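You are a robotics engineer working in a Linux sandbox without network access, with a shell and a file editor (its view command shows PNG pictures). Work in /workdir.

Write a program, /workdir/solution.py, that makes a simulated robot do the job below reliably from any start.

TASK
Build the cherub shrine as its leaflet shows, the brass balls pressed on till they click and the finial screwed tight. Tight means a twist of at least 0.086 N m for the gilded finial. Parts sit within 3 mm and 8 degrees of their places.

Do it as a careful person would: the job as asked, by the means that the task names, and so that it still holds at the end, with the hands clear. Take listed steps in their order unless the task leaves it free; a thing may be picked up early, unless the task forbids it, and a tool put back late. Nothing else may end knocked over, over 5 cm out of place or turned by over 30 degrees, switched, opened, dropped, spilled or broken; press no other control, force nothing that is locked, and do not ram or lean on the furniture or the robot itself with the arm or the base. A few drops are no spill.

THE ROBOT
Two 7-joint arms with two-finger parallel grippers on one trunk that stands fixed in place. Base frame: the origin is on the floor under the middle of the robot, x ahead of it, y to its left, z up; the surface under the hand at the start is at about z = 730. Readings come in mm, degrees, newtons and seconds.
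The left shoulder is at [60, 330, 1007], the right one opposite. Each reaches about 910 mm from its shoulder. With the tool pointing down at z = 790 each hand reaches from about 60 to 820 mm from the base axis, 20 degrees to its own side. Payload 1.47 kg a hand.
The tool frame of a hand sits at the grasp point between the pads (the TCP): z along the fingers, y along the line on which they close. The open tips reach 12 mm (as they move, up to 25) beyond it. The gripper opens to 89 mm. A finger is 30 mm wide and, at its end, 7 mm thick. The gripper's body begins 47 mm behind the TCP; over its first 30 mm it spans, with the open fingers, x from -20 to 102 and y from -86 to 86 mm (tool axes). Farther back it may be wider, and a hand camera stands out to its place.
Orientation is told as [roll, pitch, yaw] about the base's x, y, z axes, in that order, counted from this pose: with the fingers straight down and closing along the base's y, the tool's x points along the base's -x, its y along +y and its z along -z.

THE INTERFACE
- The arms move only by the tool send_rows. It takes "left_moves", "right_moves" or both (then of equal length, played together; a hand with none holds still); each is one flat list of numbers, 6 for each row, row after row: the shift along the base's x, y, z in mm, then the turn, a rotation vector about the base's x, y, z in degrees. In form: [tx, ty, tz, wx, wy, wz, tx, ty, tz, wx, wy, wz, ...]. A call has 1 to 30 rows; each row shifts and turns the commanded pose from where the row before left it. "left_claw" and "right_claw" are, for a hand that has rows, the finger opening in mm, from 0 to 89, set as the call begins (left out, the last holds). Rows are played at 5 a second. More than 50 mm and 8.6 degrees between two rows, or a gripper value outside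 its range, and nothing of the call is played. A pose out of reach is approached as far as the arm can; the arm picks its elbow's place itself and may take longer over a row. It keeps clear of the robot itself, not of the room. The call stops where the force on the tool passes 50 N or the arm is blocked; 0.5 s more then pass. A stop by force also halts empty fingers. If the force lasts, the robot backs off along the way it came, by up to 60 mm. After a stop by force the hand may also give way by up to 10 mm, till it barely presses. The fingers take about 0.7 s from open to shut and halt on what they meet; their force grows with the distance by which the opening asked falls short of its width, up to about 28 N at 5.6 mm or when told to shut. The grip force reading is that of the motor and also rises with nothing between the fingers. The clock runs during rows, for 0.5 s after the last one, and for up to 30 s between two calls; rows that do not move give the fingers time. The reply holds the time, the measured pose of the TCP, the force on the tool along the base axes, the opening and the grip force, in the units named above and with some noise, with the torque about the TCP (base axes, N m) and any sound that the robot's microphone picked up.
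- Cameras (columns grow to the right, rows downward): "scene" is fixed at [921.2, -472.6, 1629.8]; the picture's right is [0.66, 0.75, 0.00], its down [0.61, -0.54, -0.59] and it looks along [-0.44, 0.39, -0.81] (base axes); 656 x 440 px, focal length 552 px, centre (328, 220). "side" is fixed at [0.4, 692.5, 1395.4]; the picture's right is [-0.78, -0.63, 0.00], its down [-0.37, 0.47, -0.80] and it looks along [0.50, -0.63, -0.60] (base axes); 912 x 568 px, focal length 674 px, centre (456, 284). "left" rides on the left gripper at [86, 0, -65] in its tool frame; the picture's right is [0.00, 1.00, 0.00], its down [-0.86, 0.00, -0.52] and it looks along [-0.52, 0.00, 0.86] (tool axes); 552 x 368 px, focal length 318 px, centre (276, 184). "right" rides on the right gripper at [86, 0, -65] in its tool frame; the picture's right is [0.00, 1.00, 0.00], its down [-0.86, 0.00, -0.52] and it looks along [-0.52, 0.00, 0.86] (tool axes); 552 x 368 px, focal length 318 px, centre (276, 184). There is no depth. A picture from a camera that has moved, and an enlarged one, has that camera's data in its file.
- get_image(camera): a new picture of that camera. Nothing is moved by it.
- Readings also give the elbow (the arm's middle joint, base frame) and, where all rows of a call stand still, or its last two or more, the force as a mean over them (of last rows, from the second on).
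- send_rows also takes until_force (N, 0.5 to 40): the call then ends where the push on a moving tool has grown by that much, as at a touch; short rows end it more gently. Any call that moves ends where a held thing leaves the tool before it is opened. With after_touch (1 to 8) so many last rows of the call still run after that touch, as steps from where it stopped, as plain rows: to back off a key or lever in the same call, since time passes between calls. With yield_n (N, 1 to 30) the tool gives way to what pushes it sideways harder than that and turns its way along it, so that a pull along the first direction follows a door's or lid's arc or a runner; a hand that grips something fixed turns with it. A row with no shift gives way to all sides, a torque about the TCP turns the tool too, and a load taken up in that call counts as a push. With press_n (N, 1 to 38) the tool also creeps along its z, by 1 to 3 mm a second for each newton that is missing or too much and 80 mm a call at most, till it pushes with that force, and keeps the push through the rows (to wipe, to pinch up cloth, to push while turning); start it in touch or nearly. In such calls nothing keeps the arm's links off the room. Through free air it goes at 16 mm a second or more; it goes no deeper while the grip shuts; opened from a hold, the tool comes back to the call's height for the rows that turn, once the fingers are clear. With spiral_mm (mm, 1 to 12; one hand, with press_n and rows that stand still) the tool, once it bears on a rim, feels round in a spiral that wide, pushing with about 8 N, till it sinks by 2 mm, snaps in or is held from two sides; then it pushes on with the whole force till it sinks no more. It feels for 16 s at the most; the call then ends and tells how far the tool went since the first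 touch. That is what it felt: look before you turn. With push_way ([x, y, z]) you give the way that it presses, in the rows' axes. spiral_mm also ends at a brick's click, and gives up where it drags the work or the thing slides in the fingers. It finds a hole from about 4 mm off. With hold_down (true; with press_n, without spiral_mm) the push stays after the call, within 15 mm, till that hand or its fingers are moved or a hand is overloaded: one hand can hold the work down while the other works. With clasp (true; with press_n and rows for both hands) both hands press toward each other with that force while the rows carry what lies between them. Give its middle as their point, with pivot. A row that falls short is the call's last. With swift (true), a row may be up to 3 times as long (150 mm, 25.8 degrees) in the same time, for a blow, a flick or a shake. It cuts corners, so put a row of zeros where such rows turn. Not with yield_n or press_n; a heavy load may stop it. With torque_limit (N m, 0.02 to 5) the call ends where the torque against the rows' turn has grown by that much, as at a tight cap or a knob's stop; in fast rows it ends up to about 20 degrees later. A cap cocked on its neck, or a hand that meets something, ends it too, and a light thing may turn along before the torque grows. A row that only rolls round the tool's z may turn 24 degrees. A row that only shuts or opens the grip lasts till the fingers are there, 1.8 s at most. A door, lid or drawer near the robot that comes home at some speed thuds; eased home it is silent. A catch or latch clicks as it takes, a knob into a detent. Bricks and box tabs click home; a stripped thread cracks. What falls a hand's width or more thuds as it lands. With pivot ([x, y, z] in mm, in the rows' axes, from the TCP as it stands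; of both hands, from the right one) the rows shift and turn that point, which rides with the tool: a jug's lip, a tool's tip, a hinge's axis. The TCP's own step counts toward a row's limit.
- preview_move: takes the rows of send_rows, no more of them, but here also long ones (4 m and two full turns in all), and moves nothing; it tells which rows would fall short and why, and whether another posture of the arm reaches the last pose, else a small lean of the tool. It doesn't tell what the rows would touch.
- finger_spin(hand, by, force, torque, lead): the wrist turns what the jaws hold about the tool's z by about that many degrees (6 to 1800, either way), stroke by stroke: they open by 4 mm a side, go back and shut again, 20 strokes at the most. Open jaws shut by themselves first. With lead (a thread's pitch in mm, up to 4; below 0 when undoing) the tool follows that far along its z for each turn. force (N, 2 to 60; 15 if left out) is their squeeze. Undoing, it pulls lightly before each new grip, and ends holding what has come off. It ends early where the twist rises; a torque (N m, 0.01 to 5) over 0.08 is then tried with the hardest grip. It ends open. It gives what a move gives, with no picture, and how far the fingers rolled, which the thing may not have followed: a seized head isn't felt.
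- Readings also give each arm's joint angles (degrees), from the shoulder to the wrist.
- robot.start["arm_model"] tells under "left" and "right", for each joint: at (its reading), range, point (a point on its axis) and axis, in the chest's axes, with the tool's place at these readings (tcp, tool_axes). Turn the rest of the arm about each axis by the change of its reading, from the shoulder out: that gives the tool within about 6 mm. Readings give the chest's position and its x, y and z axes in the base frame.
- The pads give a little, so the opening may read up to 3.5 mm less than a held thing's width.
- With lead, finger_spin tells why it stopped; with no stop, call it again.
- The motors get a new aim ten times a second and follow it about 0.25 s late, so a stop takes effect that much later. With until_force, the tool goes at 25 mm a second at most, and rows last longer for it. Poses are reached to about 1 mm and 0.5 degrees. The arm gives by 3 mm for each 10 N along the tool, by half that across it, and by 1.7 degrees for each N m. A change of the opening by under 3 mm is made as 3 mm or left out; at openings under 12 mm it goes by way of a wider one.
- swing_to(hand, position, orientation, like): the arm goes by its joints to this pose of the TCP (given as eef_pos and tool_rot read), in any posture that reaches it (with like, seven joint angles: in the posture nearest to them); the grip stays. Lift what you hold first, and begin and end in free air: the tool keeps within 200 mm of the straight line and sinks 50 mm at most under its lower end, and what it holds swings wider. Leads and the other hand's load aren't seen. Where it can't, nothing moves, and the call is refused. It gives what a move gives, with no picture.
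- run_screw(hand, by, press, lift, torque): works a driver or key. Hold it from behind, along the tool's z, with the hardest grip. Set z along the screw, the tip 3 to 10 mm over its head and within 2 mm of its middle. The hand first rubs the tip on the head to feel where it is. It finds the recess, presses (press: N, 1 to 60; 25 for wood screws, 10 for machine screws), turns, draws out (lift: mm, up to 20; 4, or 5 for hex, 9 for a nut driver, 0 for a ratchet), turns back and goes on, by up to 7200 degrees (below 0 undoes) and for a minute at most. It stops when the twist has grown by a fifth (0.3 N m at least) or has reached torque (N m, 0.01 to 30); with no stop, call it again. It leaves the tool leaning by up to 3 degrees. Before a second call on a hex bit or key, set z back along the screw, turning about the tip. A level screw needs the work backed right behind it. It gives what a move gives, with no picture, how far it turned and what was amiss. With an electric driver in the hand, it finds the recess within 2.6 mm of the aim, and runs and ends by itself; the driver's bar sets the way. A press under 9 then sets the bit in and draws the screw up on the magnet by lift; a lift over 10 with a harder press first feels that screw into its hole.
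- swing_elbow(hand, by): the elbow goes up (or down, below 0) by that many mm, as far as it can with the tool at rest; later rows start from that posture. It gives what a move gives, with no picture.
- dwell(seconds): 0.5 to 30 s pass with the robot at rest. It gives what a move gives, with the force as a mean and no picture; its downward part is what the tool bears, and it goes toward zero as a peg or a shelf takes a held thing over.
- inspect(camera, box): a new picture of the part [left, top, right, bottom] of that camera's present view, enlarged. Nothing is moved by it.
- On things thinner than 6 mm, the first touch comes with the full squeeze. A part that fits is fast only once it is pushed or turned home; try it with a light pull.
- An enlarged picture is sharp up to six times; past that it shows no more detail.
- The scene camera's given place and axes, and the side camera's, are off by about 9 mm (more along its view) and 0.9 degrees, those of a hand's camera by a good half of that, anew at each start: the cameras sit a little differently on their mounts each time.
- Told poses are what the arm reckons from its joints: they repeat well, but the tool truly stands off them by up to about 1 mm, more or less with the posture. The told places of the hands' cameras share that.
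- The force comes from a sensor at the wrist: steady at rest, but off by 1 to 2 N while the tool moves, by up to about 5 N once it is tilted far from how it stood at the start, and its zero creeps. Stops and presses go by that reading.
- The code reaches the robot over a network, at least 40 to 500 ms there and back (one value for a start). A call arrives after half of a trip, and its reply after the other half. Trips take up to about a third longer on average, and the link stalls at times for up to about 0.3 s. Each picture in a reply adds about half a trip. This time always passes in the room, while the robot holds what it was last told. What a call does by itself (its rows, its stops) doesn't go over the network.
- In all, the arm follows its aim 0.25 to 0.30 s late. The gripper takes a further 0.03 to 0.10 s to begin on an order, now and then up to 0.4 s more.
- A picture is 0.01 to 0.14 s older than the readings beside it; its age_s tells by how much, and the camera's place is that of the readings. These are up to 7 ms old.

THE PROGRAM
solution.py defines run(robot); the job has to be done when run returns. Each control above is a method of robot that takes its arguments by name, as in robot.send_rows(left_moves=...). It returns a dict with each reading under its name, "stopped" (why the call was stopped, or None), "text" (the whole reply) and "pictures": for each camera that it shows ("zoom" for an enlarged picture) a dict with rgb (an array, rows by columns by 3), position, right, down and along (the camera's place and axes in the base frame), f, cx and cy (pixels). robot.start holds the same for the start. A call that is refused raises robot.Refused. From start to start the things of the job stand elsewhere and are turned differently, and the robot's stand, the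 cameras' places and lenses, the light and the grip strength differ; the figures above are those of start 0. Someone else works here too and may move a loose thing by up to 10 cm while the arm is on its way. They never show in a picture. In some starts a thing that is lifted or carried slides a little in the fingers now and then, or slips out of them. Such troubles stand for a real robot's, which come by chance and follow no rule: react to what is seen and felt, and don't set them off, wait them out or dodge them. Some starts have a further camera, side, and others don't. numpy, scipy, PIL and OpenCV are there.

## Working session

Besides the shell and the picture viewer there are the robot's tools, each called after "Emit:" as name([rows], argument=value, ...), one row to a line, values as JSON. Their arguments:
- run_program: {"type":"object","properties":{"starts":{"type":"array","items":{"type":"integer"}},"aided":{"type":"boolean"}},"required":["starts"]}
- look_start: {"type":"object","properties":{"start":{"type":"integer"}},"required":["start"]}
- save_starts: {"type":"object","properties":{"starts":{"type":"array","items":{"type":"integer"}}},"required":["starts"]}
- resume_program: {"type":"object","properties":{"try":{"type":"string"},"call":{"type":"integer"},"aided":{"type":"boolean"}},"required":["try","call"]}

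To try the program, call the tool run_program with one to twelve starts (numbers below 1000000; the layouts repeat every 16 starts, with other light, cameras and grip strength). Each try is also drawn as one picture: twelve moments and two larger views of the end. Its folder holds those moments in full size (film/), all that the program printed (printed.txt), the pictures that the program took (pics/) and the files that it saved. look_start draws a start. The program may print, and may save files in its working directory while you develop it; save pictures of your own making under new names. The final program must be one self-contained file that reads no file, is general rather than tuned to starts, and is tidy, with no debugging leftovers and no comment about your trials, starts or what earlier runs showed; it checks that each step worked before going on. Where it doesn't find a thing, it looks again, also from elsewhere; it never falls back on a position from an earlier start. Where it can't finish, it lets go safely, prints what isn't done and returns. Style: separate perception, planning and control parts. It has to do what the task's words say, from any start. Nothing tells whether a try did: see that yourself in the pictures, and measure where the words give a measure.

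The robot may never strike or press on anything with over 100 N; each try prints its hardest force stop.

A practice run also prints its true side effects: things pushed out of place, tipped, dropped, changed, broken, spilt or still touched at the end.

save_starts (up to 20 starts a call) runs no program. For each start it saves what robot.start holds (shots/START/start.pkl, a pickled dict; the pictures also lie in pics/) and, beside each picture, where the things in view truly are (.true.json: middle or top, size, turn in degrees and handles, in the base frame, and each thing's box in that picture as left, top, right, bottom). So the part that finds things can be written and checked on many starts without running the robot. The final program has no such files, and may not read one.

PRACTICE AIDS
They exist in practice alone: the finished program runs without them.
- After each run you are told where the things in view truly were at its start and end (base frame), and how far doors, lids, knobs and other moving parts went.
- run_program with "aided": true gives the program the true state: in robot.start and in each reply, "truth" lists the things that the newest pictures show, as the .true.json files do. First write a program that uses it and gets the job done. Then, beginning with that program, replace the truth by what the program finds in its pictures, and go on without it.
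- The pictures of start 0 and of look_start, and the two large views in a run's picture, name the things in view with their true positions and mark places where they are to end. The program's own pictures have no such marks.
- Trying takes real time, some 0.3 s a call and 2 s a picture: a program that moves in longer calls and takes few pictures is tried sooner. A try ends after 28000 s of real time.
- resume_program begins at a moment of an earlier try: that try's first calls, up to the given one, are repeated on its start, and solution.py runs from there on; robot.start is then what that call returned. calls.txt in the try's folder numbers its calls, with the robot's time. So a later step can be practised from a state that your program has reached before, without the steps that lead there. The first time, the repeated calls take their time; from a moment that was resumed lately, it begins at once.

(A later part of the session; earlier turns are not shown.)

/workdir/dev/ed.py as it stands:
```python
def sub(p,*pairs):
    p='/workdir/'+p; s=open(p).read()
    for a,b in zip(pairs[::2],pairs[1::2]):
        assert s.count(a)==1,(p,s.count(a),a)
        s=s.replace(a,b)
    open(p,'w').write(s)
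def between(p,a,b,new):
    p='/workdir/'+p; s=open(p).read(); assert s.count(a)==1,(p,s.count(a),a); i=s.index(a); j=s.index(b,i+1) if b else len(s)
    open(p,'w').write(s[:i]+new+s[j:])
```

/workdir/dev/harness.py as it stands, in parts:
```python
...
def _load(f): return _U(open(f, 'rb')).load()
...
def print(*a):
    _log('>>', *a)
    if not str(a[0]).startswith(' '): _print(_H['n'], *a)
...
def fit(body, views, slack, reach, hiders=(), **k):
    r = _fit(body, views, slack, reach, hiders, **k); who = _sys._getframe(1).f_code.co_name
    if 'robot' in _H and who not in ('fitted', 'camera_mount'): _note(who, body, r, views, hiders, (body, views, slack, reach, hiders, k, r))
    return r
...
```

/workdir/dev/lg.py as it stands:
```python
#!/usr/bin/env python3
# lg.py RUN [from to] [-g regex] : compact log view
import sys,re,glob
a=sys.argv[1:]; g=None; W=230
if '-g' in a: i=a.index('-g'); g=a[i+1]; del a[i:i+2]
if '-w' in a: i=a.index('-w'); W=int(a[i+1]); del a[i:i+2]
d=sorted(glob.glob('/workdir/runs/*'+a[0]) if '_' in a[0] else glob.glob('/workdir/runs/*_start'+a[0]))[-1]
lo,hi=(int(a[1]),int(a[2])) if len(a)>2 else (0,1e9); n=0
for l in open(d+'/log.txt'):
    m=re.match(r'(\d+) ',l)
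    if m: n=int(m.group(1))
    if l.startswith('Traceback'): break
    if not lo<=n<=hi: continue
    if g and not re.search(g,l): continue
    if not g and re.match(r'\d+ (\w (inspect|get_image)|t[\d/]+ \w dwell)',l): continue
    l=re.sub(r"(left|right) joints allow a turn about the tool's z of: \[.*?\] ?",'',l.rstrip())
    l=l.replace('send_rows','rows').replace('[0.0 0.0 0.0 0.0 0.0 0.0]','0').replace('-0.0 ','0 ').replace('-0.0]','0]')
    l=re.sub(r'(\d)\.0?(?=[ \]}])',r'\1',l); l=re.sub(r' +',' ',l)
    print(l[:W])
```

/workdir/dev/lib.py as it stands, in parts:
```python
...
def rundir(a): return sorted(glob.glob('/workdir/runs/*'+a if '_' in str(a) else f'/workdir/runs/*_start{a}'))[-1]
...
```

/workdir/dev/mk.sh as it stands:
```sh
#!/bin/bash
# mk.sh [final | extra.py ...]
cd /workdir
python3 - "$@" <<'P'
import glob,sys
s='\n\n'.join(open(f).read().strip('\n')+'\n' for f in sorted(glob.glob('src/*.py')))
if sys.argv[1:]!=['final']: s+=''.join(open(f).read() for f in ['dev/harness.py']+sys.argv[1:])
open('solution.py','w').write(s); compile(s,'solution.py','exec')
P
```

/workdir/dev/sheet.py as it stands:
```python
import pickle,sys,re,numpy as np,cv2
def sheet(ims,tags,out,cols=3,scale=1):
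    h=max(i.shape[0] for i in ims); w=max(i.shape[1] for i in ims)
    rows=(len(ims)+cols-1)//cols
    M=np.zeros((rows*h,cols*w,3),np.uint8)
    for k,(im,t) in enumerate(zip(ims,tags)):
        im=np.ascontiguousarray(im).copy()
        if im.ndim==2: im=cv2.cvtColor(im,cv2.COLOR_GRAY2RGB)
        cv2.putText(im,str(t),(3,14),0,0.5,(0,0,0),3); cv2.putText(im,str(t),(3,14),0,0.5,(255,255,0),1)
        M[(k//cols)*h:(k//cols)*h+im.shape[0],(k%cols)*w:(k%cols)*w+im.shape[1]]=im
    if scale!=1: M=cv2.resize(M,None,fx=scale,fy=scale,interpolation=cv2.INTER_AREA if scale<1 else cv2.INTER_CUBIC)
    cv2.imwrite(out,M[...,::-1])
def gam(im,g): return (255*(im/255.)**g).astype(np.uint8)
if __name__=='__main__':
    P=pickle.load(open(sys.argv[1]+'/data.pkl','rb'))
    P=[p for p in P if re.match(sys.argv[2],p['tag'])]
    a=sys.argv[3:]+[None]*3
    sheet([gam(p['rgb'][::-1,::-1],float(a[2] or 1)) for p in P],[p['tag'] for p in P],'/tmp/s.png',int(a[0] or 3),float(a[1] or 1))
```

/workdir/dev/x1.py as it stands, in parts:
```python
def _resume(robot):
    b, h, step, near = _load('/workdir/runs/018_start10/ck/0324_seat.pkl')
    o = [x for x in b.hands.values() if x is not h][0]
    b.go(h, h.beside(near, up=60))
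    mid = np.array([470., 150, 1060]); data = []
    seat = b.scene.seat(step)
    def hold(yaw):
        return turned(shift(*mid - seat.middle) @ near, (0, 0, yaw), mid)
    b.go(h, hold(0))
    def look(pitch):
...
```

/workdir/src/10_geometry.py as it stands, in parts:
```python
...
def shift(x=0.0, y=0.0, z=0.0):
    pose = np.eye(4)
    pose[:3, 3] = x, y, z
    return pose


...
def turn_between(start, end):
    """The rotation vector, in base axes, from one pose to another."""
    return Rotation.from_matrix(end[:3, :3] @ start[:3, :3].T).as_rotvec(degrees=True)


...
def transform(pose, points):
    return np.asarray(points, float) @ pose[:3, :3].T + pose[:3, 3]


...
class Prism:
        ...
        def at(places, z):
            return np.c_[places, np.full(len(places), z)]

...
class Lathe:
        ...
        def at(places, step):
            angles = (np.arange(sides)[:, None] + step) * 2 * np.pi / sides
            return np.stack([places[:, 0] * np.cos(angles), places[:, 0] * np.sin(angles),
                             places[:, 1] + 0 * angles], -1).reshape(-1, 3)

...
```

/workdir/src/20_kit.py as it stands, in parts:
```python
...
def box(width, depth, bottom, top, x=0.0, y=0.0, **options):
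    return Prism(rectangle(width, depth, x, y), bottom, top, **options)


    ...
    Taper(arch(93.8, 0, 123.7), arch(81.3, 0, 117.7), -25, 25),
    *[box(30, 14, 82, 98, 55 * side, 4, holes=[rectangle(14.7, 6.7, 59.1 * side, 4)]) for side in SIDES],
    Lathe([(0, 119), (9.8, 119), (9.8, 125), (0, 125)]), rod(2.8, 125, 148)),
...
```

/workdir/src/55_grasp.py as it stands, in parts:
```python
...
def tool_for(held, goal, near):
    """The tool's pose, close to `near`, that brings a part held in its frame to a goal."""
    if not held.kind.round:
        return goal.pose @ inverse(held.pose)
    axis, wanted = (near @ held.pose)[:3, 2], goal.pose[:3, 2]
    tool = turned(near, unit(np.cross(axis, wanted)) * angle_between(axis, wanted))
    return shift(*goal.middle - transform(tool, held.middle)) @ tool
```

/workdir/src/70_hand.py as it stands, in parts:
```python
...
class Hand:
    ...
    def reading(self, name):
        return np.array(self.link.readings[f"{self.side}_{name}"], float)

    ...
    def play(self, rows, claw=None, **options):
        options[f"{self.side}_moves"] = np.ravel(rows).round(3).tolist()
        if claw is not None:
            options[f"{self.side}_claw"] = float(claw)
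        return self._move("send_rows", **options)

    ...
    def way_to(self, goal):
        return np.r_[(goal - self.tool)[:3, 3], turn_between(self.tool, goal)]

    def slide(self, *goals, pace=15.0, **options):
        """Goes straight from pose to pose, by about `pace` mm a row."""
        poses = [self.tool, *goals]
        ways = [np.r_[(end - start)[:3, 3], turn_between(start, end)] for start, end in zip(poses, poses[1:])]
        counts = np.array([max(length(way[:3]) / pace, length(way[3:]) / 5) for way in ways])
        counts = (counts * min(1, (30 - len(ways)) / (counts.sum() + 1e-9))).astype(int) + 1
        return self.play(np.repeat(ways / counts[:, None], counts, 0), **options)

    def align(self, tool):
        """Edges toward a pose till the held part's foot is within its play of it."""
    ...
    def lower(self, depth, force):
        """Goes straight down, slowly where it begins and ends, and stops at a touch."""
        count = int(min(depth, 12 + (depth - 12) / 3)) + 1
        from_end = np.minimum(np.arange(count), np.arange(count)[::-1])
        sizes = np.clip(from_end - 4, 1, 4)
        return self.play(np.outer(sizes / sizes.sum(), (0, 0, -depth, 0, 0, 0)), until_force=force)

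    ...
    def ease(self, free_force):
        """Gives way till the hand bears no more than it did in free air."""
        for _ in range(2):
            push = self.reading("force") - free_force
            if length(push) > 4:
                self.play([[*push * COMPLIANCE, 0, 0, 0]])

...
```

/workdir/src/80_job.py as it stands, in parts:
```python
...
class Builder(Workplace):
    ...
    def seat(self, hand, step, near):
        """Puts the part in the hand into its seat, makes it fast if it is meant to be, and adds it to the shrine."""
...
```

View /tmp/s.png

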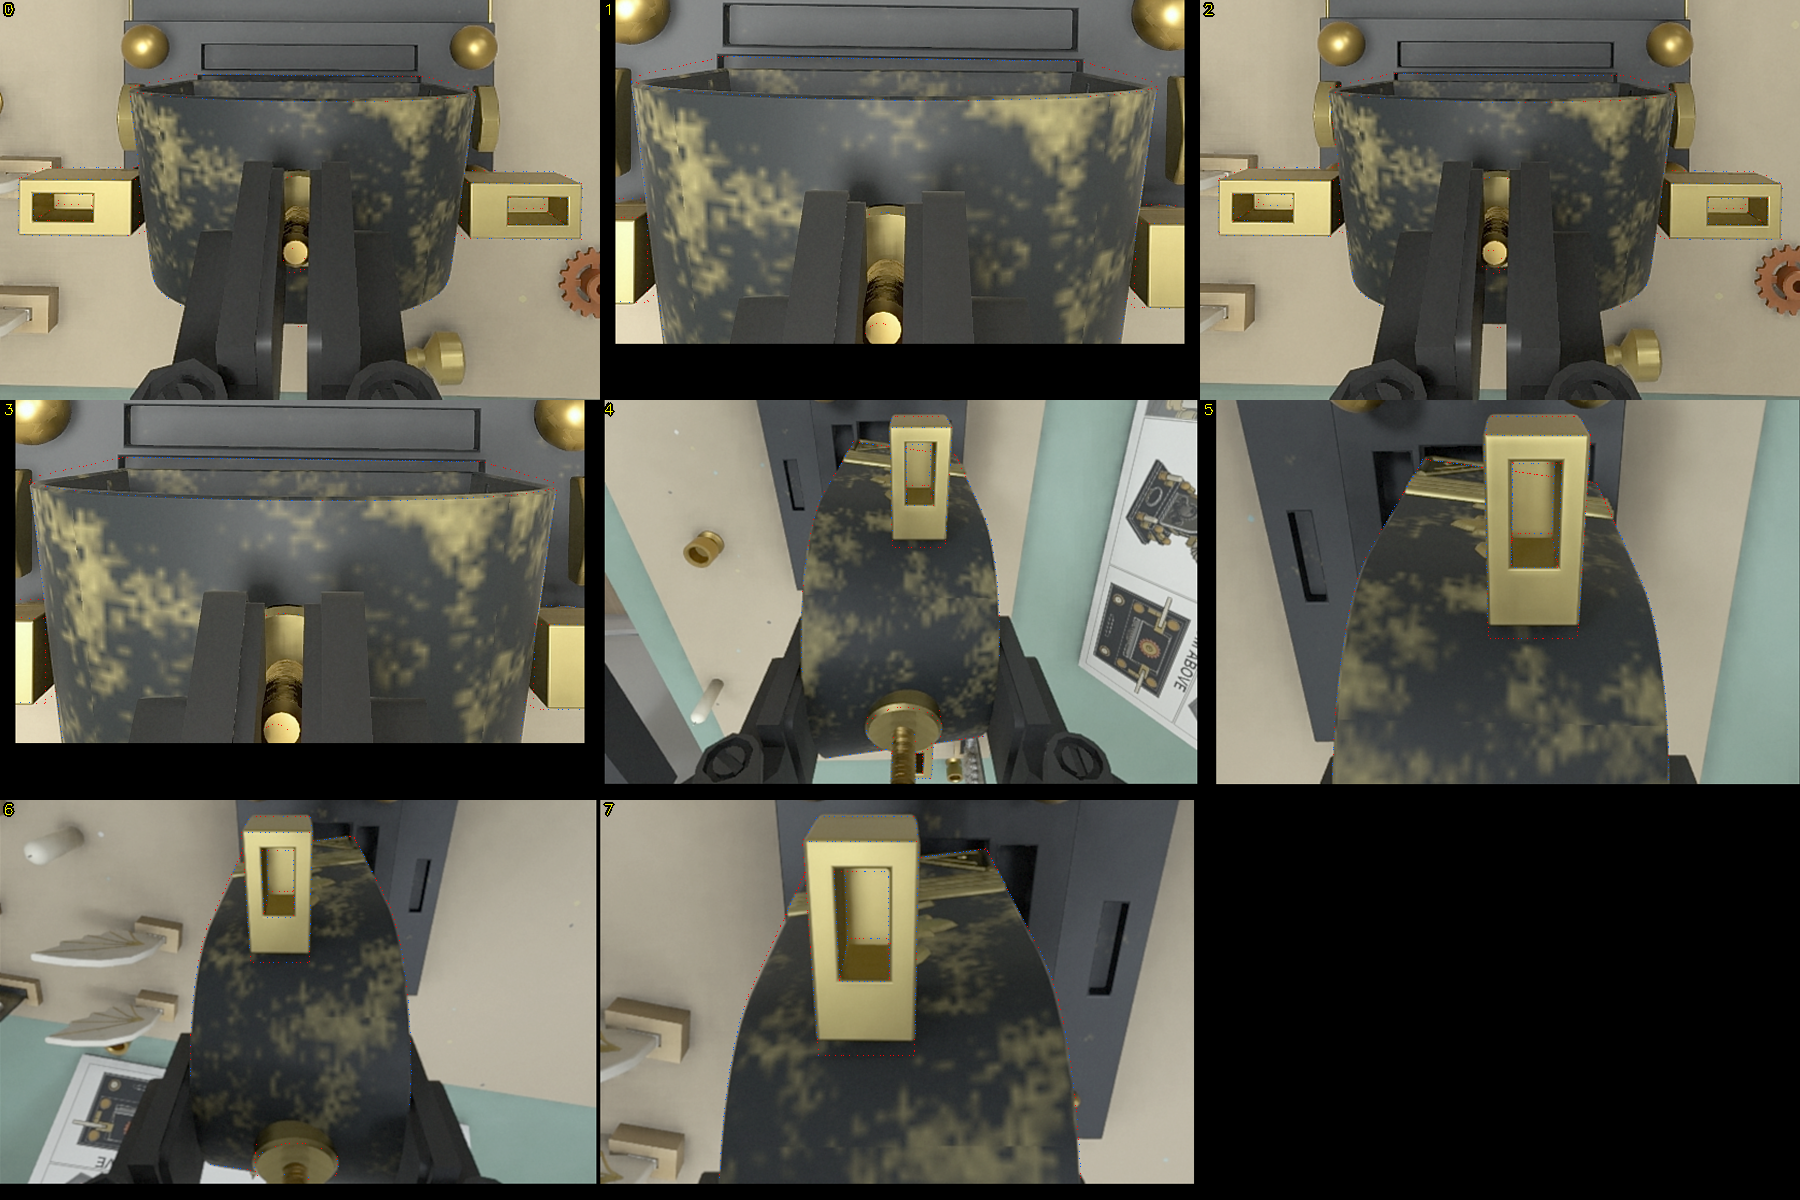

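```bash
cd /workdir/dev; cat > /tmp/x.py <<'E'
from ed import *
sub('src/20_kit.py','box(30, 14, 82, 98, 55 * side','box(28, 14, 82, 98, 56 * side')
from lib import *
for run in ('018_start5','018_start3','018_start4','018_start10','010_start1','010_start8'):
    F=sorted(glob.glob(rundir(run)+'/fits/*fit_held*.pkl')); seen=set()
    for f in F:
        body,views,slack,reach,hiders,k,r=ld(f)
        if reach!=1: continue
        out=[]
        for reach,z in ((1,.06),(5,.06),(4,4)):
            s=[reach,.3,z,slack[3],reach,slack[5]]
            n=fit(body,views,s,reach,hiders,**k)
            if z>1: n=fit(body.at(n.pose),views,s,1.5,hiders,**k)
            d=transform(n.pose,body.shape.middle)-body.middle
            out.append('%.2f x%5.1f z%5.1f r%5.1f'%(n.support,d[0],d[2],turn_between(body.pose,n.pose)[1]))
        print(run[4:],os.path.basename(f)[:4],body.kind.name[-6:].ljust(6),' | '.join(out))
E
python3 - < /tmp/x.py
```

```text
start5 0079 leg    0.21 x -2.1 z  0.0 r -5.3 | 0.31 x -5.8 z -0.1 r -2.7 | 0.70 x  1.0 z -5.0 r  0.3
start5 0121 leg    0.30 x -0.4 z -0.1 r  0.0 | 0.28 x -0.3 z -0.1 r -0.3 | 0.70 x  6.6 z -5.2 r  2.1
start5 0161 leg    0.30 x -0.3 z -0.1 r -0.4 | 0.29 x -0.4 z -0.1 r -0.6 | 0.72 x  6.7 z -5.3 r  1.5
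start5 0221 leg    0.52 x -0.6 z -0.1 r  1.3 | 0.51 x -0.6 z -0.1 r  1.4 | 0.74 x  1.1 z -2.0 r  0.3
start5 0242 leg    0.61 x -0.2 z -0.1 r  0.6 | 0.62 x -0.2 z -0.1 r  0.6 | 0.71 x  0.9 z -1.3 r  0.0
start5 0261 leg    0.67 x -0.3 z -0.1 r  0.7 | 0.65 x -0.3 z -0.1 r  0.7 | 0.78 x  0.9 z -1.4 r  0.0
start5 0294 leg    0.62 x -0.5 z -0.1 r  1.0 | 0.63 x -0.5 z -0.1 r  1.0 | 0.70 x  0.6 z -1.2 r  0.4
start5 0328 deck   0.61 x  0.0 z -0.2 r -0.1 | 0.62 x  0.0 z -0.2 r -0.1 | 0.71 x  0.5 z -0.8 r -0.0
start5 0355 ball   0.77 x -0.2 z -0.0 r  0.3 | 0.78 x -0.2 z -0.0 r  1.0 | 0.79 x  0.2 z -0.4 r -1.0
start5 0380 ball   0.77 x  0.1 z -0.0 r  0.0 | 0.78 x  0.1 z -0.0 r  0.3 | 0.80 x  0.4 z -0.3 r -1.0
start5 0406 ball   0.73 x  0.0 z -0.0 r  0.4 | 0.73 x -0.0 z -0.0 r  1.1 | 0.75 x  0.8 z -0.7 r -2.0
start5 0438 ball   0.73 x  0.1 z -0.1 r  0.2 | 0.73 x  0.1 z -0.1 r  0.2 | 0.76 x  0.7 z -0.7 r  0.0
start5 0456 ball   0.64 x -0.2 z -0.0 r  2.6 | 0.67 x -0.4 z  0.0 r  6.9 | 0.74 x  1.8 z -2.1 r -0.5
start3 0079 leg    0.73 x -0.7 z -0.0 r  1.0 | 0.72 x -0.7 z -0.0 r  1.0 | 0.75 x  0.0 z -0.7 r  0.3
start3 0101 leg    0.73 x  0.1 z -0.0 r  0.2 | 0.73 x  0.1 z -0.0 r  0.2 | 0.77 x  0.7 z -0.7 r -0.1
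start3 0125 leg    0.69 x  0.1 z  0.2 r -1.1 | 0.69 x  0.1 z  0.2 r -1.2 | 0.78 x -0.8 z  1.3 r -0.4
start3 0266 leg    0.68 x  0.6 z  0.0 r  0.2 | 0.66 x  0.6 z  0.1 r  0.7 | 0.65 x  1.1 z -0.5 r  0.4
start3 0288 deck   0.60 x -0.2 z  0.3 r  1.1 | 0.59 x -0.2 z  0.3 r  1.1 | 0.57 x -0.1 z -0.7 r  0.2
start3 0309 ball   0.59 x -0.6 z -0.1 r  1.6 | 0.63 x -0.7 z -0.1 r  4.1 | 0.77 x  1.1 z -1.6 r -1.7
start3 0334 ball   0.45 x -2.2 z -0.1 r  1.0 | 0.46 x -2.3 z -0.1 r  1.5 | 0.74 x  0.3 z -2.9 r  2.6
start3 0358 ball   0.62 x -1.0 z -0.1 r  3.5 | 0.67 x -1.2 z -0.1 r  7.0 | 0.83 x  1.0 z -1.8 r -0.3
start3 0403 ball   0.75 x  1.5 z  0.0 r  1.7 | 0.77 x  1.5 z -0.0 r  3.0 | 0.76 x  1.3 z  0.2 r  2.2
start3 0432 ball   0.78 x -0.0 z  0.1 r  0.6 | 0.77 x -0.1 z  0.2 r  0.9 | 0.77 x -0.0 z  0.1 r  0.9
start3 0448 ball   0.64 x -0.7 z -0.1 r  1.8 | 0.65 x -0.8 z -0.0 r  4.3 | 0.78 x  0.8 z -1.4 r -0.1
start4 0082 leg    0.70 x -0.2 z -0.1 r  0.4 | 0.67 x -0.2 z -0.1 r  0.5 | 0.75 x  0.4 z -0.6 r  0.1
start4 0104 leg    0.78 x -0.4 z -0.0 r  0.3 | 0.78 x -0.4 z -0.0 r  0.3 | 0.79 x -0.1 z -0.4 r  0.1
start4 0130 leg    0.69 x -0.3 z -0.2 r -0.8 | 0.68 x -0.3 z -0.2 r -0.9 | 0.72 x  0.2 z -0.6 r -0.7
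start4 0152 leg    0.65 x -0.3 z -0.0 r -0.2 | 0.66 x -0.3 z -0.0 r -0.2 | 0.66 x -0.1 z -0.2 r -0.1
start4 0169 leg    0.75 x -0.0 z -0.0 r  0.4 | 0.75 x -0.0 z -0.0 r  0.4 | 0.76 x  0.3 z -0.3 r  0.2
start4 0190 deck   0.55 x -0.4 z -0.2 r -0.3 | 0.57 x -0.4 z -0.2 r -0.3 | 0.69 x  0.2 z -0.7 r -0.4
start4 0212 ball   0.70 x -0.2 z -0.0 r  1.1 | 0.71 x -0.3 z -0.0 r  3.5 | 0.78 x  0.9 z -1.0 r -1.2
start4 0239 ball   0.80 x -0.1 z -0.2 r  1.7 | 0.80 x -0.0 z -0.3 r  2.7 | 0.84 x  1.1 z -1.3 r -2.3
start4 0265 ball   0.80 x  0.1 z -0.0 r  1.7 | 0.82 x  0.0 z -0.0 r  3.1 | 0.82 x  1.5 z -1.2 r -1.4
start4 0314 ball   0.71 x -0.7 z  0.1 r  0.8 | 0.73 x -1.0 z  0.3 r  2.0 | 0.75 x  0.1 z -0.5 r  0.8
start4 0329 ball   0.84 x -0.1 z -0.0 r  0.5 | 0.84 x -0.2 z -0.0 r  1.4 | 0.84 x  0.7 z -0.7 r -1.9
start4 0358 r case 0.47 x -0.0 z  0.1 r -0.4 | 0.42 x  0.4 z  0.1 r  0.4 | 0.52 x  0.3 z  1.4 r  0.6
start4 0384  panel 0.53 x -0.7 z -0.1 r -0.3 | 0.53 x -0.9 z -0.1 r -0.2 | 0.54 x -2.4 z  2.7 r  0.7
start4 0423 wing   0.63 x -0.1 z -0.4 r -1.7 | 0.65 x  0.2 z -0.6 r -2.5 | 0.74 x  3.5 z -5.3 r -4.0
start4 0447 wing   0.64 x  1.9 z -0.1 r  0.3 | 0.39 x  1.6 z  1.4 r -6.6 | 0.62 x  4.5 z -2.7 r -6.3
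start4 0474 cog    0.33 x -0.0 z  0.0 r  0.1 | 0.29 x -0.9 z  0.8 r  7.6 | 0.23 x -0.5 z  0.5 r  7.6
start10 0098 leg    0.73 x  0.1 z -0.0 r  0.0 | 0.73 x  0.1 z -0.0 r  0.0 | 0.74 x  0.3 z -0.2 r -0.1
start10 0118 leg    0.74 x  0.3 z -0.0 r  0.2 | 0.74 x  0.3 z -0.0 r  0.2 | 0.75 x  0.6 z -0.2 r  0.1
start10 0141 leg    0.59 x  0.5 z  0.0 r -0.2 | 0.62 x  0.5 z  0.0 r -0.2 | 0.64 x -0.1 z  0.7 r  0.1
start10 0179 leg    0.73 x -0.4 z -0.0 r  0.5 | 0.71 x -0.4 z -0.0 r  0.5 | 0.75 x  0.0 z -0.5 r  0.2
start10 0201 deck   0.60 x -0.1 z -0.1 r  0.6 | 0.62 x -0.1 z -0.1 r  0.6 | 0.65 x -0.1 z -0.4 r  0.4
start10 0223 ball   0.79 x  0.4 z  0.0 r -0.5 | 0.78 x  0.5 z  0.0 r -1.2 | 0.79 x  0.3 z  0.2 r -0.6
start10 0250 ball   0.81 x -0.1 z -0.0 r  0.4 | 0.82 x -0.1 z -0.0 r  1.1 | 0.84 x  0.4 z -0.4 r -0.7
start10 0274 ball   0.74 x -0.1 z -0.0 r  0.8 | 0.76 x -0.2 z  0.0 r  2.4 | 0.78 x  0.7 z -0.7 r -0.7
start10 0299 ball   0.67 x  1.0 z  0.1 r  0.3 | 0.66 x  1.3 z -0.2 r -1.9 | 0.70 x  0.5 z  0.6 r  0.4
start10 0329 r case 0.56 x -0.4 z  0.4 r  0.7 | 0.52 x -0.5 z  0.2 r  0.3 | 0.61 x -1.2 z  0.3 r -0.9
start10 0354 r case 0.45 x -0.1 z  0.1 r  0.3 | 0.52 x -0.2 z -0.0 r -0.0 | 0.49 x  0.1 z -0.0 r  0.5
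start10 0373 r case 0.54 x -0.2 z  0.1 r  0.2 | 0.54 x -0.2 z  0.1 r  0.2 | 0.54 x -0.2 z  0.2 r  0.2
start10 0395 r case 0.50 x -0.0 z  0.3 r  0.5 | 0.50 x -0.0 z  0.3 r  0.6 | 0.50 x  0.0 z  0.2 r  0.6
start10 0415 r case 0.53 x -0.1 z  0.1 r  0.1 | 0.52 x -0.1 z  0.1 r  0.1 | 0.53 x -0.3 z  0.4 r  0.2
start10 0431 r case 0.55 x -0.2 z  0.1 r  0.0 | 0.55 x -0.2 z  0.0 r -0.0 | 0.56 x -0.5 z  0.4 r -0.0
start10 0455 r case 0.51 x  0.1 z  0.4 r  0.6 | 0.51 x  0.1 z  0.4 r  0.6 | 0.51 x -0.1 z  0.6 r  0.7
start10 0470 r case 0.47 x -0.0 z  0.4 r  0.6 | 0.47 x -0.0 z  0.4 r  0.6 | 0.46 x -0.1 z  0.4 r  0.6
start1 0080 leg    0.72 x -0.7 z -0.0 r  0.0 | 0.75 x -0.7 z -0.0 r  0.1 | 0.76 x -0.4 z -0.3 r -0.1
start1 0110 leg    0.71 x  0.1 z -0.0 r  0.3 | 0.70 x  0.1 z -0.0 r  0.3 | 0.70 x  0.6 z -0.5 r  0.0
start1 0131 leg    0.71 x -0.4 z -0.0 r  0.1 | 0.72 x -0.4 z -0.0 r  0.1 | 0.74 x  0.0 z -0.6 r -0.2
start1 0152 leg    0.72 x  0.2 z -0.0 r  0.1 | 0.72 x  0.2 z -0.0 r  0.0 | 0.78 x  0.9 z -0.8 r -0.4
start1 0176 deck   0.61 x  0.2 z -0.1 r  0.0 | 0.61 x  0.2 z -0.1 r  0.0 | 0.68 x  0.3 z -0.7 r -0.3
start1 0197 ball   0.66 x  0.3 z -0.0 r  1.1 | 0.66 x  0.2 z  0.0 r  3.1 | 0.69 x  1.4 z -1.1 r -1.8
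start1 0229 ball   0.74 x  0.0 z -0.0 r  1.6 | 0.74 x -0.1 z  0.0 r  4.3 | 0.79 x  1.5 z -1.4 r -1.6
start1 0254 ball   0.81 x -0.0 z -0.0 r  1.4 | 0.80 x -0.1 z -0.0 r  3.2 | 0.85 x  1.1 z -1.1 r -1.7
start1 0285 ball   0.71 x -0.4 z -0.1 r  2.0 | 0.72 x -0.5 z -0.1 r  4.6 | 0.78 x  1.2 z -1.6 r -1.6
start1 0319 r case 0.48 x  0.6 z  0.0 r -0.2 | 0.48 x  0.6 z  0.0 r -0.1 | 0.49 x  0.5 z  0.3 r -0.2
start1 0346 r case 0.48 x -0.0 z  0.1 r -0.1 | 0.47 x -0.0 z  0.1 r -0.1 | 0.49 x -0.2 z  0.4 r -0.2
start1 0369  panel 0.51 x -0.1 z -0.0 r  0.0 | 0.52 x  1.5 z -0.1 r -2.2 | 0.56 x -1.3 z 15.3 r -3.0
start1 0408 wing   0.66 x -1.4 z -0.0 r  0.0 | 0.65 x -0.5 z -0.5 r -2.0 | 0.68 x  2.6 z -5.4 r -2.8
start1 0433 wing   0.54 x  0.3 z -0.2 r  0.8 | 0.53 x  0.3 z -0.2 r  0.8 | 0.65 x  1.4 z -2.3 r -0.2
start1 0462 cog    0.31 x  0.2 z -0.0 r -0.1 | 0.35 x  0.2 z  0.0 r  0.9 | 0.33 x  0.4 z -0.1 r  2.6
start1 0487 finial 0.38 x -1.4 z  0.1 r -0.1 | 0.37 x -1.4 z  0.1 r -0.0 | 0.48 x -3.1 z  1.6 r  0.1
start1 0505 finial 0.58 x -1.3 z -0.1 r -0.8 | 0.59 x -1.3 z -0.0 r -0.5 | 0.47 x -4.7 z  3.1 r  1.6
start1 0522 finial 0.49 x -0.2 z -0.0 r -2.2 | 0.46 x -0.3 z -0.0 r -3.2 | 0.43 x -0.7 z  0.5 r -3.8
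start1 0548 cup    0.71 x -0.6 z -0.1 r  0.0 | 0.71 x -0.6 z -0.0 r  0.1 | 0.77 x  0.3 z -1.1 r -0.2
start1 0571 cup    0.62 x -0.5 z -0.1 r  0.3 | 0.65 x -0.4 z -0.0 r  0.6 | 0.75 x  0.7 z -1.4 r  0.1
start1 0593 candle 0.58 x -1.0 z -0.0 r  0.6 | 0.56 x -1.1 z -0.0 r  0.8 | 0.60 x  1.7 z -2.6 r -1.9
start1 0617 candle 0.62 x -0.8 z -0.0 r -0.7 | 0.63 x -0.8 z -0.0 r -0.7 | 0.62 x  1.6 z -2.2 r -3.0
start1 0641 allion 0.57 x -0.1 z  0.0 r -2.0 | 0.56 x -0.1 z  0.0 r -2.2 | 0.56 x -0.1 z  0.1 r -2.1
start8 0082 leg    0.64 x -0.5 z -0.0 r  0.4 | 0.37 x -1.6 z  0.1 r 13.3 | 0.67 x  0.2 z -0.7 r  0.0
start8 0101 leg    0.68 x -0.2 z -0.0 r  0.3 | 0.69 x -0.2 z -0.0 r  0.3 | 0.72 x  0.2 z -0.4 r  0.1
start8 0122 leg    0.65 x -0.3 z -0.0 r  0.4 | 0.65 x -0.2 z -0.0 r  0.3 | 0.67 x  0.4 z -0.7 r -0.0
start8 0144 leg    0.70 x -0.1 z -0.0 r  0.2 | 0.72 x -0.1 z -0.0 r  0.2 | 0.74 x  0.4 z -0.5 r -0.0
start8 0166 deck   0.52 x  0.2 z -0.0 r  0.1 | 0.51 x  0.2 z -0.0 r  0.1 | 0.53 x  0.3 z -0.3 r -0.0
start8 0187 ball   0.77 x  0.2 z -0.0 r  0.8 | 0.78 x  0.1 z  0.0 r  2.2 | 0.81 x  0.8 z -0.7 r -0.5
start8 0222 ball   0.77 x  0.1 z -0.0 r  0.5 | 0.78 x  0.1 z -0.0 r  1.4 | 0.79 x  0.7 z -0.5 r -0.6
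start8 0247 ball   0.69 x  0.4 z -0.0 r  0.5 | 0.71 x  0.3 z  0.0 r  1.6 | 0.70 x  0.5 z -0.2 r  0.9
start8 0277 ball   0.80 x -0.5 z -0.0 r  1.3 | 0.82 x -0.6 z -0.0 r  3.0 | 0.83 x  0.6 z -1.1 r -1.6
start8 0311 r case 0.54 x  0.0 z  0.1 r -0.6 | 0.57 x -0.4 z  0.1 r -1.6 | 0.56 x -0.2 z  0.4 r -0.7
start8 0334  panel 0.54 x -1.2 z -0.0 r -0.7 | 0.54 x  5.1 z -0.4 r -6.3 | 0.52 x  3.3 z -4.7 r -3.8
start8 0361 wing   0.51 x -1.1 z  0.2 r -1.1 | 0.44 x  5.8 z  0.5 r -2.1 | 0.48 x  7.3 z -1.7 r -2.3
start8 0393 wing   0.48 x  0.1 z -0.4 r -1.8 | 0.54 x  0.6 z -0.8 r -3.4 | 0.56 x  2.2 z -3.0 r -4.4
start8 0420 cog    0.53 x -0.1 z -0.1 r -0.5 | 0.54 x -0.1 z -0.1 r -0.6 | 0.61 x  0.3 z -0.5 r -0.2
```

```bash
cd /workdir; python3 dev/lg.py 018_start5 66 88 -w 170; python3 dev/lg.py 018_start3 320 346 -w 170; for r in 018_start3 018_start4 018_start5 018_start10; do echo $r; python3 dev/lg.py $r -g 'peck (leg|ball|deck)' -w 100 | awk '{printf "%s%s:%s ", substr($3,1,1),$4,($5=="["?$8:$7)}'; echo; done
```

```text
CK 67 stock
STOCK 18.1s {} plinth [607, 28, 778] up1 s0.76; cherub panel [669, -249, 809] up1 s0.65; medallion [592, -240, 764] up1 s0.69; wing [591, -119, 775] up1 s0.61; wing [662,
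CK 67 do leg
MOVE left leg [697, 198, 757] up1 s0.60 -> [547 90 778] cost 0 w 21 lean 0 0.0
68 t85/111 l swing_to -> [697.2 197.8 842.2] [-0.2 0 105] F[0.1 0.1 0.2] g14.8
70 t88/114 l rows {moves: 2x0 claw: 32} -> [697.2 197.8 842.1] [-0.2 0 104.9] F[-0.1 0 0.1] g32.0
 FIT 0071_001_pick_leg sup 0.67 ext 197 moved [-0.22 -0.03 0.46 0 -0 0.57]
 FIT 0071_002_pick_leg sup 0.63 ext 195 moved [ 0.06 -0.2 0.34 -0 -0 -0.53]
72 t90/115 l rows {moves: 2x[-0.4 0.1 -19.6 -0.1 0.2 0.1]} -> [697 197.8 823.1] [0.2 0.2 104.9] F[0.3 0 0.3] g32.0
73 t94/118 l rows {until_force: 6 moves: 15x[-0.2 0.1 -50.6 0.2 -0.1 0.1]} -> [696.9 197.9 772.5] [-0.1 0 105.4] F[0.1 0 0.2] g32.0
74 t95/121 l rows {moves: 2x0 claw: 0} -> [696.9 197.9 772.5] [-0.2 0 105.4] F[0.1 0.1 0.1] g20.8
75 t97/125 l rows {moves: 7x[0 0 44 0 0 0]} -> [696.6 198.1 817.4] [-0.2 0 105.4] F[-0.2 0.1 0.1] g20.8
CK 75 seat leg
76 t100/129 l swing_to -> [546.8 89.9 872.1] [-0.1 0.1 164.9] F[0.1 0.4 0] g20.8
 TRUE turned leg [547 90 861] 16 0 5
 FIT 0078_003_follow_host_plinth sup 0.79 ext 881 moved [ 0.16 -0.27 0 -0 0 -0.01]
 FIT 0078_004_follow_host_plinth sup 0.79 ext 881 moved [ 0.17 -0.29 0 -0 0 -0.01]
 FIT 0079_005_fit_held_leg sup 0.21 ext 153 moved [-2.13 -0.08 0.02 -0.02 -5.26 -0 ]
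 FIT 0079_006_fit_held_leg sup 0.31 ext 144 moved [-5.75 -0.06 -0.06 0.03 -2.67 0.01]
80 t104/135 l rows {moves: 3x[5.1 -1.7 -20.8 -0.8 -2.4 0.1]} -> [551.7 88 852.1] [0.2 2.6 164.9] F[0 0.1 0.4] g20.8
 TRUE turned leg [552 88 840] 16 3 6
 FIT 0082_007_fit_held_leg sup 0.37 ext 101 moved [ 0.3 -0.21 0.02 0.14 0.08 0.03]
 FIT 0082_008_follow_host_plinth sup 0.75 ext 1070 moved [-1.01 0.2 0 0 0 -0.01]
CK 82 insert leg
83 t107/139 l rows {moves: 2x[-1.1 0.4 -6.7 0.1 0 0.2]} -> [551.3 88.8 845.7] [0.3 2.6 165.4] F[0.1 0.2 0.1] g20.8
84 t108/140 l rows {moves: 1x[-0.3 -0.4 0.1 0.1 0 -0.2]} -> [550.3 88.1 845.9] [0 2.2 164.8] F[0 0.2 0.2] g20.8
85 t110/146 l rows {until_force: 7 moves: 27x[0 0 -54.6 0 0 0]} -> [551.2 87.5 839.8] [0 2.3 164.8] F[0.1 0.1 0.4] g20.8 T[-0.01 0 0.01] stopped in row 10 (left hand): TO
>> peck leg 0 [ -0.46 0.71 -46.98 -0.24 -0.23 0.2 ]
86 t112/149 l rows {moves: 3x[0 0 6 0 0 0]} -> [550.7 87.8 845.7] [0 2.3 164.8] F[0 0.2 -0.1] g20.8
87 t113/150 l rows {moves: 1x[-0.7 0.6 0.1 -0.2 -0.2 0.2]} -> [550 88.9 845.8] [0.3 2.7 165.4] F[-0.2 0.2 0] g20.8
88 t116/156 l rows {until_force: 7 moves: 27x[0 0 -54.5 0 0 0]} -> [550 88.6 839.5] [0.3 2.6 165.3] F[0.1 0.4 0.8] g20.8 T[-0.03 0.02 0] stopped in row 10 (left hand): TO
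>> peck leg 1 [ 0.74 -0.39 -46.68 0.13 -0.02 -0.29]
320 t435/600 l rows {press_n: 1 push_way: [0 0 -1] yield_n: 1.5 moves: 8x0} -> [624.2 120 849.6] [-0.3 -4.9 150] F[0.2 0.1 1.3] g0 T[-0.02 0.01 0]
321 t437/604 l rows {moves: 6x[5 -3.3 69.7 0 0 0]} -> [629.3 117.5 919.8] [-0.3 -4.8 150] F[0 0 0.1] g0.0
CK 321 do ball
MOVE left ball [444, -65, 752] up1 s0.86 -> [625 -19 814] cost 0 w 19 lean 0 0.0
322 t440/607 l swing_to -> [444.8 -64.2 838.5] [0 -0.2 89.9] F[0 0.4 0.1] g0.0
324 t443/610 l rows {moves: 2x0 claw: 30} -> [444.7 -64.2 838.6] [0 -0.2 89.9] F[0.1 0.2 0.2] g30.1
 FIT 0325_078_pick_ball sup 0.74 ext 54 moved [ 0.66 -0.44 0.36 -0 0 1.16]
 FIT 0325_079_pick_ball sup 0.27 ext 128 moved [-0.16 -1.44 -0.22 0 -0 0.99]
326 t444/611 l rows {moves: 2x[0.4 -0.7 -19.6 -0.2 0 0.1]} -> [444.5 -65.2 818.5] [0 -0.2 89.9] F[0.1 0 0] g30.1
327 t448/614 l rows {until_force: 6 moves: 14x[0.6 0.2 -49.5 -0.2 0 0.1]} -> [445.3 -64.9 769.9] [0.2 0.3 89.9] F[0.2 0.1 0.1] g30.1
328 t450/619 l rows {moves: 2x0 claw: 0} -> [445.2 -64.8 769.9] [0.2 0.3 90.4] F[0 0 0.2] g18.9
329 t452/624 l rows {moves: 7x[0 0 44 0 0 0]} -> [445.8 -64.8 814.4] [0.2 0.3 90.4] F[0.2 0.1 -0.3] g18.9
CK 329 seat ball
330 t453/626 l swing_to -> [541.8 -54.8 881.7] [0 0.5 52.9] F[0 -0.3 -0.3] g18.9
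331 t455/629 l swing_to -> [625 -19.4 869.2] [-0.1 0.2 15.2] F[0.2 -0.1 -0.5] g18.9
 FIT 0333_080_follow_host_plinth sup 0.50 ext 421 moved [-0.87 -1.21 0 -0 -0 0.1 ]
 FIT 0333_081_follow_host_plinth sup 0.55 ext 401 moved [-1.42 -1.83 0 -0 -0 0.53]
 FIT 0334_082_fit_held_ball sup 0.45 ext 53 moved [-2.23 -0.52 -0.08 -0.11 0.95 0.02]
 FIT 0334_083_fit_held_ball sup 0.46 ext 53 moved [-2.27 -0.44 -0.07 -0.01 1.49 0.02]
335 t458/633 l rows {moves: 3x[-3 -1.2 -20.3 0.3 -1.1 -0.3]} -> [621.3 -19.9 848.4] [0 -1.2 14.9] F[0.2 0.4 -0.2] g18.9
 FIT 0337_084_fit_held_ball sup 0.59 ext 34 moved [ 0.21 0.14 -0.01 0.1 0.13 -0.01]
 FIT 0337_085_follow_host_plinth sup 0.50 ext 436 moved [ 0.43 0.44 0 -0 -0 0.21]
CK 337 insert ball
338 t460/637 l rows {moves: 1x[1.2 -0.1 -5.8 0 0.1 0.1]} -> [622.7 -20.5 842.8] [-0.1 -1.3 14.9] F[-0.1 0.1 -0.3] g18.9
339 t463/648 l rows {until_force: 7 moves: 13x[0 0 -12.4 0 0 0]} -> [622.9 -19.8 832.8] [0 -1.2 14.9] F[1.1 0.1 1.5] g18.9 T[-0.01 0.02 -0.01] stopped in row 12 (left han
>> peck ball 0 [-0.22 -0.11 -0.94 -0.03 0.12 0.1 ]
340 t465/652 l rows {moves: 2x0 claw: 30} -> [623.1 -20.2 831.7] [0 -1.2 14.9] F[0.2 0.1 0.1] g29.4
341 t466/654 l rows {moves: 4x[1.4 0.4 20.5 0 0 0]} -> [624.8 -19.5 852.5] [0 -1.2 14.9] F[0.3 0 0] g29.4
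342 t467/655 l rows {moves: 2x0 claw: 0} -> [624.8 -19.5 852.6] [0 -1.2 14.9] F[0.1 0 -0.1] g0.0
343 t470/665 l rows {press_n: 27 push_way: [0 0 -1] yield_n: 1.5 moves: 8x0} -> [625.7 -19.8 849.3] [-0.4 -1.6 14.9] F[-3.3 2.7 26.1] g0 T[0.11 0.16 0] heard: snap
344 t472/676 l rows {press_n: 1 push_way: [0 0 -1] yield_n: 1.5 moves: 8x0} -> [622.3 -18 849.4] [0.5 -0.6 14.9] F[1.6 -0.6 2.4] g0 T[-0.02 -0.01 0.01]
345 t474/680 l rows {moves: 6x[-0.6 -0.8 70 0 0 0]} -> [621 -18 919.1] [0.5 -0.6 14.9] F[0.3 0.3 -0.4] g0.0
CK 345 do ball
MOVE left ball [620, -73, 751] up1 s0.86 -> [563 119 814] cost 5.5 w 19 lean 7 7.0
346 t479/686 l swing_to -> [611.8 -81.5 839.6] [-0.1 7.6 -135.1] F[-0.2 0.3 -0.2] g0.0
018_start3
l0:-0.66 l0:-48.06 l1:0.04 l0:-2.96 l0:-0.27 d0:-2.11 b0:-2.79 b0:-0.94 b0:-7.28 b1:-3.08 b0:-2.85 
018_start4
l0:-0.2 l0:-48.11 l1:-0.31 l0:0.02 l0:-0.23 d0:-1.07 b0:-2.68 b0:-3.09 b0:-7.49 b1:-7.49 b2:-5.69 b3:-7.09 b4:-7.39 b5:-7.49 b6:-7.49 b7:-2.99 b0:-6.44 b1:-2.94 
018_start5
l0:-46.98 l1:-46.68 l2:-46.68 l3:-46.58 l4:-46.78 l5:-46.78 l6:-46.58 l7:-46.48 l8:-46.38 l0:-46.73 l1:-46.43 l2:-46.63 l3:-46.33 l4:-46.23 l5:-46.43 l6:-46.43 l7:-46.33 l8:-46.23 l0:-46.39 l1:-46.59 l2:-46.49 l3:-46.39 l4:-46.39 l5:-46.39 l6:-46.19 l7:-46.29 l8:-46.19 l0:0.12 l0:-0.64 l0:-48.81 l1:-48.51 l2:-48.71 l3:-50.11 l4:-0.61 l0:-48.89 l1:-49.89 l2:-48.69 l3:-50.09 l4:-1.09 d0:-20.42 d1:-1.62 b0:-1.95 b0:-1.57 b0:-5.74 b1:-5.14 b2:-1.74 b0:-3.72 
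018_start10
l0:-0.14 l0:-0.26 l0:0.2 l0:0.06 d0:-0.59 b0:-1.77 b0:-2.61 b0:-2.56 b0:-1.85 
```

```bash
cd /workdir; python3 dev/lg.py 018_start5 258 318 -w 150 -g 'CK|peck|FIT|until'; python3 dev/lg.py 018_start4 262 300 -w 150 -g 'CK|peck|FIT'
```

```text
 FIT 0260_043_follow_host_plinth sup 0.61 ext 1902 moved [ 0.55 -1.14 0 -0 -0 -0.09]
 FIT 0260_044_follow_host_plinth sup 0.61 ext 1895 moved [ 0.62 -1.26 0 -0 -0 -0.1 ]
 FIT 0261_045_fit_held_leg sup 0.67 ext 143 moved [-0.33 -0.04 -0.06 -0 0.71 -0.01]
 FIT 0261_046_fit_held_leg sup 0.65 ext 145 moved [-0.32 -0.04 -0.06 -0.05 0.71 -0 ]
 FIT 0264_047_fit_held_leg sup 0.76 ext 95 moved [ 0.11 -0 0 -0.02 0.04 -0 ]
 FIT 0264_048_follow_host_plinth sup 0.60 ext 1943 moved [ 0.45 0.68 0 0 -0 0.06]
CK 264 insert leg
266 t412/628 l rows {until_force: 7 moves: 26x[0 0 -53.5 0 0 0]} -> [537.2 29.6 842.3] [-0.2 -0.5 15.2] F[-0.1 0.3 0.4] g20.8 T[-0.04 -0.01 0] stopped
>> peck leg 0 [ -0.29 0.02 -48.81 0.24 -0.19 -0.2 ]
269 t417/638 l rows {until_force: 7 moves: 27x[0 0 -55.7 0 0 0]} -> [536.9 29.4 842] [0 -0.9 14.7] F[-0.4 0.4 0.2] g20.8 T[-0.01 -0.01 0] stopped in r
>> peck leg 1 [ 0.01 0.22 -48.51 -0.06 0.14 0.3 ]
274 t424/649 l rows {until_force: 7 moves: 27x[0 0 -54.7 0 0 0]} -> [536.7 29.6 842.2] [0 -0.9 15.2] F[-0.2 0.2 0.2] g20.8 T[0 0.03 0.01] stopped in r
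>> peck leg 2 [ 0.21 0.02 -48.71 -0.06 0.14 -0.2 ]
277 t429/659 l rows {until_force: 7 moves: 27x[0 0 -54.5 0 0 0]} -> [538.5 29.9 843.6] [0.3 -0.3 14.7] F[-0.1 0.1 0.5] g20.8 T[-0.02 0.02 0] stopped i
>> peck leg 3 [ -1.59 -0.28 -50.11 -0.2 -0.51 0.3 ]
280 t437/676 l rows {until_force: 7 moves: 27x[0 0 -54.7 0 0 0]} -> [536.3 29.8 794.1] [-0.2 -1 15.2] F[0.1 -0.1 3.9] g20.8
>> peck leg 4 [ 0.61 -0.18 -0.61 0.11 0.29 -0.2 ]
CK 282 check_seat leg
 FIT 0283_049_glance_at_leg sup 0.67 ext 197 moved [-0.5 0.04 0 -0 -0 0.08]
CK 283 do leg
 FIT 0286_050_pick_leg sup 0.66 ext 183 moved [ 0.26 -1.3 0.39 0 -0 1.6 ]
 FIT 0286_051_pick_leg sup 0.80 ext 192 moved [ 0.14 0 0.33 0 -0 -1.17]
288 t452/693 l rows {until_force: 6 moves: 14x[-0.1 0 -49.7 0.1 0 -0.1]} -> [397.7 408.7 773.6] [0.1 0 -179.9] F[0 0.4 0.6] g31.6
CK 290 seat leg
 FIT 0293_052_follow_host_plinth sup 0.70 ext 796 moved [-0.97 -0.08 0 -0 -0 -0.19]
 FIT 0293_053_follow_host_plinth sup 0.71 ext 791 moved [-1.08 -0.08 0 -0 -0 -0.21]
 FIT 0294_054_fit_held_leg sup 0.62 ext 146 moved [-0.53 -0.09 -0.06 -0.07 0.96 -0 ]
 FIT 0294_055_fit_held_leg sup 0.63 ext 145 moved [-0.53 -0.08 -0.06 -0.08 1.01 0 ]
 FIT 0297_056_fit_held_leg sup 0.72 ext 98 moved [ 0.08 0.03 0 -0.06 -0.05 0 ]
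 FIT 0297_057_follow_host_plinth sup 0.70 ext 921 moved [ 1.11 0.35 0 -0 -0 0.05]
CK 297 insert leg
299 t470/721 l rows {until_force: 7 moves: 27x[0 0 -54.6 0 0 0]} -> [674.6 5.6 842.5] [-0.2 -1.2 15] F[-0.1 0.3 0.6] g20.8 T[-0.03 0.01 0] stopped in 
>> peck leg 0 [ 0.4 0.02 -48.89 -0 0.3 0 ]
303 t476/732 l rows {until_force: 7 moves: 27x[0 0 -54.8 0 0 0]} -> [675.6 5.5 843.5] [0.3 -0.9 15] F[-0.1 0.2 0.8] g20.8 T[-0.01 0.03 0.01] stopped i
>> peck leg 1 [ -0.6 0.12 -49.89 -0.41 -0.12 -0.01]
306 t481/742 l rows {until_force: 7 moves: 27x[0 0 -55 0 0 0]} -> [674.6 5.1 842.3] [0 -0.7 15] F[-0.3 0.7 0.4] g20.8 T[-0.02 0.01 0] stopped in row 1
>> peck leg 2 [ 0.4 0.52 -48.69 -0.07 -0.24 -0 ]
310 t487/755 l rows {until_force: 7 moves: 27x[0 0 -54.5 0 0 0]} -> [675.4 6.2 843.7] [0 -0.7 15] F[-0.4 0.1 0.7] g20.8 T[-0.03 0.01 0.01] stopped in 
>> peck leg 3 [ -0.4 -0.58 -50.09 -0.07 -0.24 -0 ]
313 t495/773 l rows {until_force: 7 moves: 27x[0 0 -54.4 0 0 0]} -> [674.3 5.4 794.7] [-0.1 -0.8 14.9] F[-1.2 0.9 3.8] g20.8
>> peck leg 4 [ 0.7 0.22 -1.09 0 -0.12 0.1 ]
CK 315 check_seat leg
 FIT 0316_058_glance_at_leg sup 0.70 ext 190 moved [-0.68 -0.03 0 -0 -0 -0.02]
CK 316 do deck
 FIT 0264_068_follow_host_plinth sup 0.71 ext 1423 moved [ 0.02 -0.58 0 0 -0 -0.03]
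 FIT 0264_069_follow_host_plinth sup 0.74 ext 1447 moved [ 2.31 -0.19 0 0 0 -0.04]
 FIT 0265_070_fit_held_ball sup 0.80 ext 52 moved [ 0.11 -0.02 -0.03 0.07 1.68 0.01]
 FIT 0265_071_fit_held_ball sup 0.82 ext 51 moved [ 0 -0 -0.01 0.06 3.07 0.02]
 FIT 0268_072_fit_held_ball sup 0.72 ext 38 moved [-0.01 -0.02 -0.01 0.04 -0.01 -0 ]
 FIT 0268_073_follow_host_plinth sup 0.76 ext 1486 moved [-0.57 0.75 0 0 0 0.2 ]
CK 268 insert ball
>> peck ball 0 [-0 0.48 -7.49 0.04 0.05 0.21]
>> peck ball 1 [ 0.6 -0.22 -7.49 0.04 0.05 -0.29]
>> peck ball 2 [ 1.3 0.48 -5.69 0.11 -0.02 -0.28]
>> peck ball 3 [ 0.7 0.18 -7.09 0.11 -0.02 0.22]
>> peck ball 4 [ 0.7 -0.12 -7.39 -0.31 -0.17 -0.3 ]
>> peck ball 5 [-0 0.18 -7.49 0.11 -0.02 0.22]
>> peck ball 6 [ 0.5 -0.52 -7.49 0.25 -0.16 -0.07]
>> peck ball 7 [ 0.9 0.58 -2.99 0.18 -0.09 -0.07]
```

```bash
cd /workdir; cat > dev/x1.py <<'E'

def _resume(robot):
    b, h, step, near = _load('/workdir/runs/018_start5/ck/0264_insert.pkl'); h.link.readings.update(robot.start)
    home = shift(-1.0, 0, 0) @ tool_for(h.held, b.scene.seat(step), near)
    for off, n in (((1.2, 0), 5), ((-1.2, 0), 5), ((0, 1.3), 5), ((0, -1.3), 8), ((1.6, 0), 8), ((-1.6, 0), 8)):
        h.slide(shift(z=53 + h.way_to(home)[2]) @ h.tool, pace=8)
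        h.align(shift(*off, 53) @ home)
        h.lower(8, 3); a = h.way_to(home)[:3]
        h.play(np.zeros((5, 6)), press_n=n, push_way=[0, 0, -1], yield_n=1)
        print(off, n, a, h.way_to(home), h.reading('force'))
        h.ease(np.zeros(3))
E
dev/mk.sh dev/x1.py
```

```text
(no output)
```

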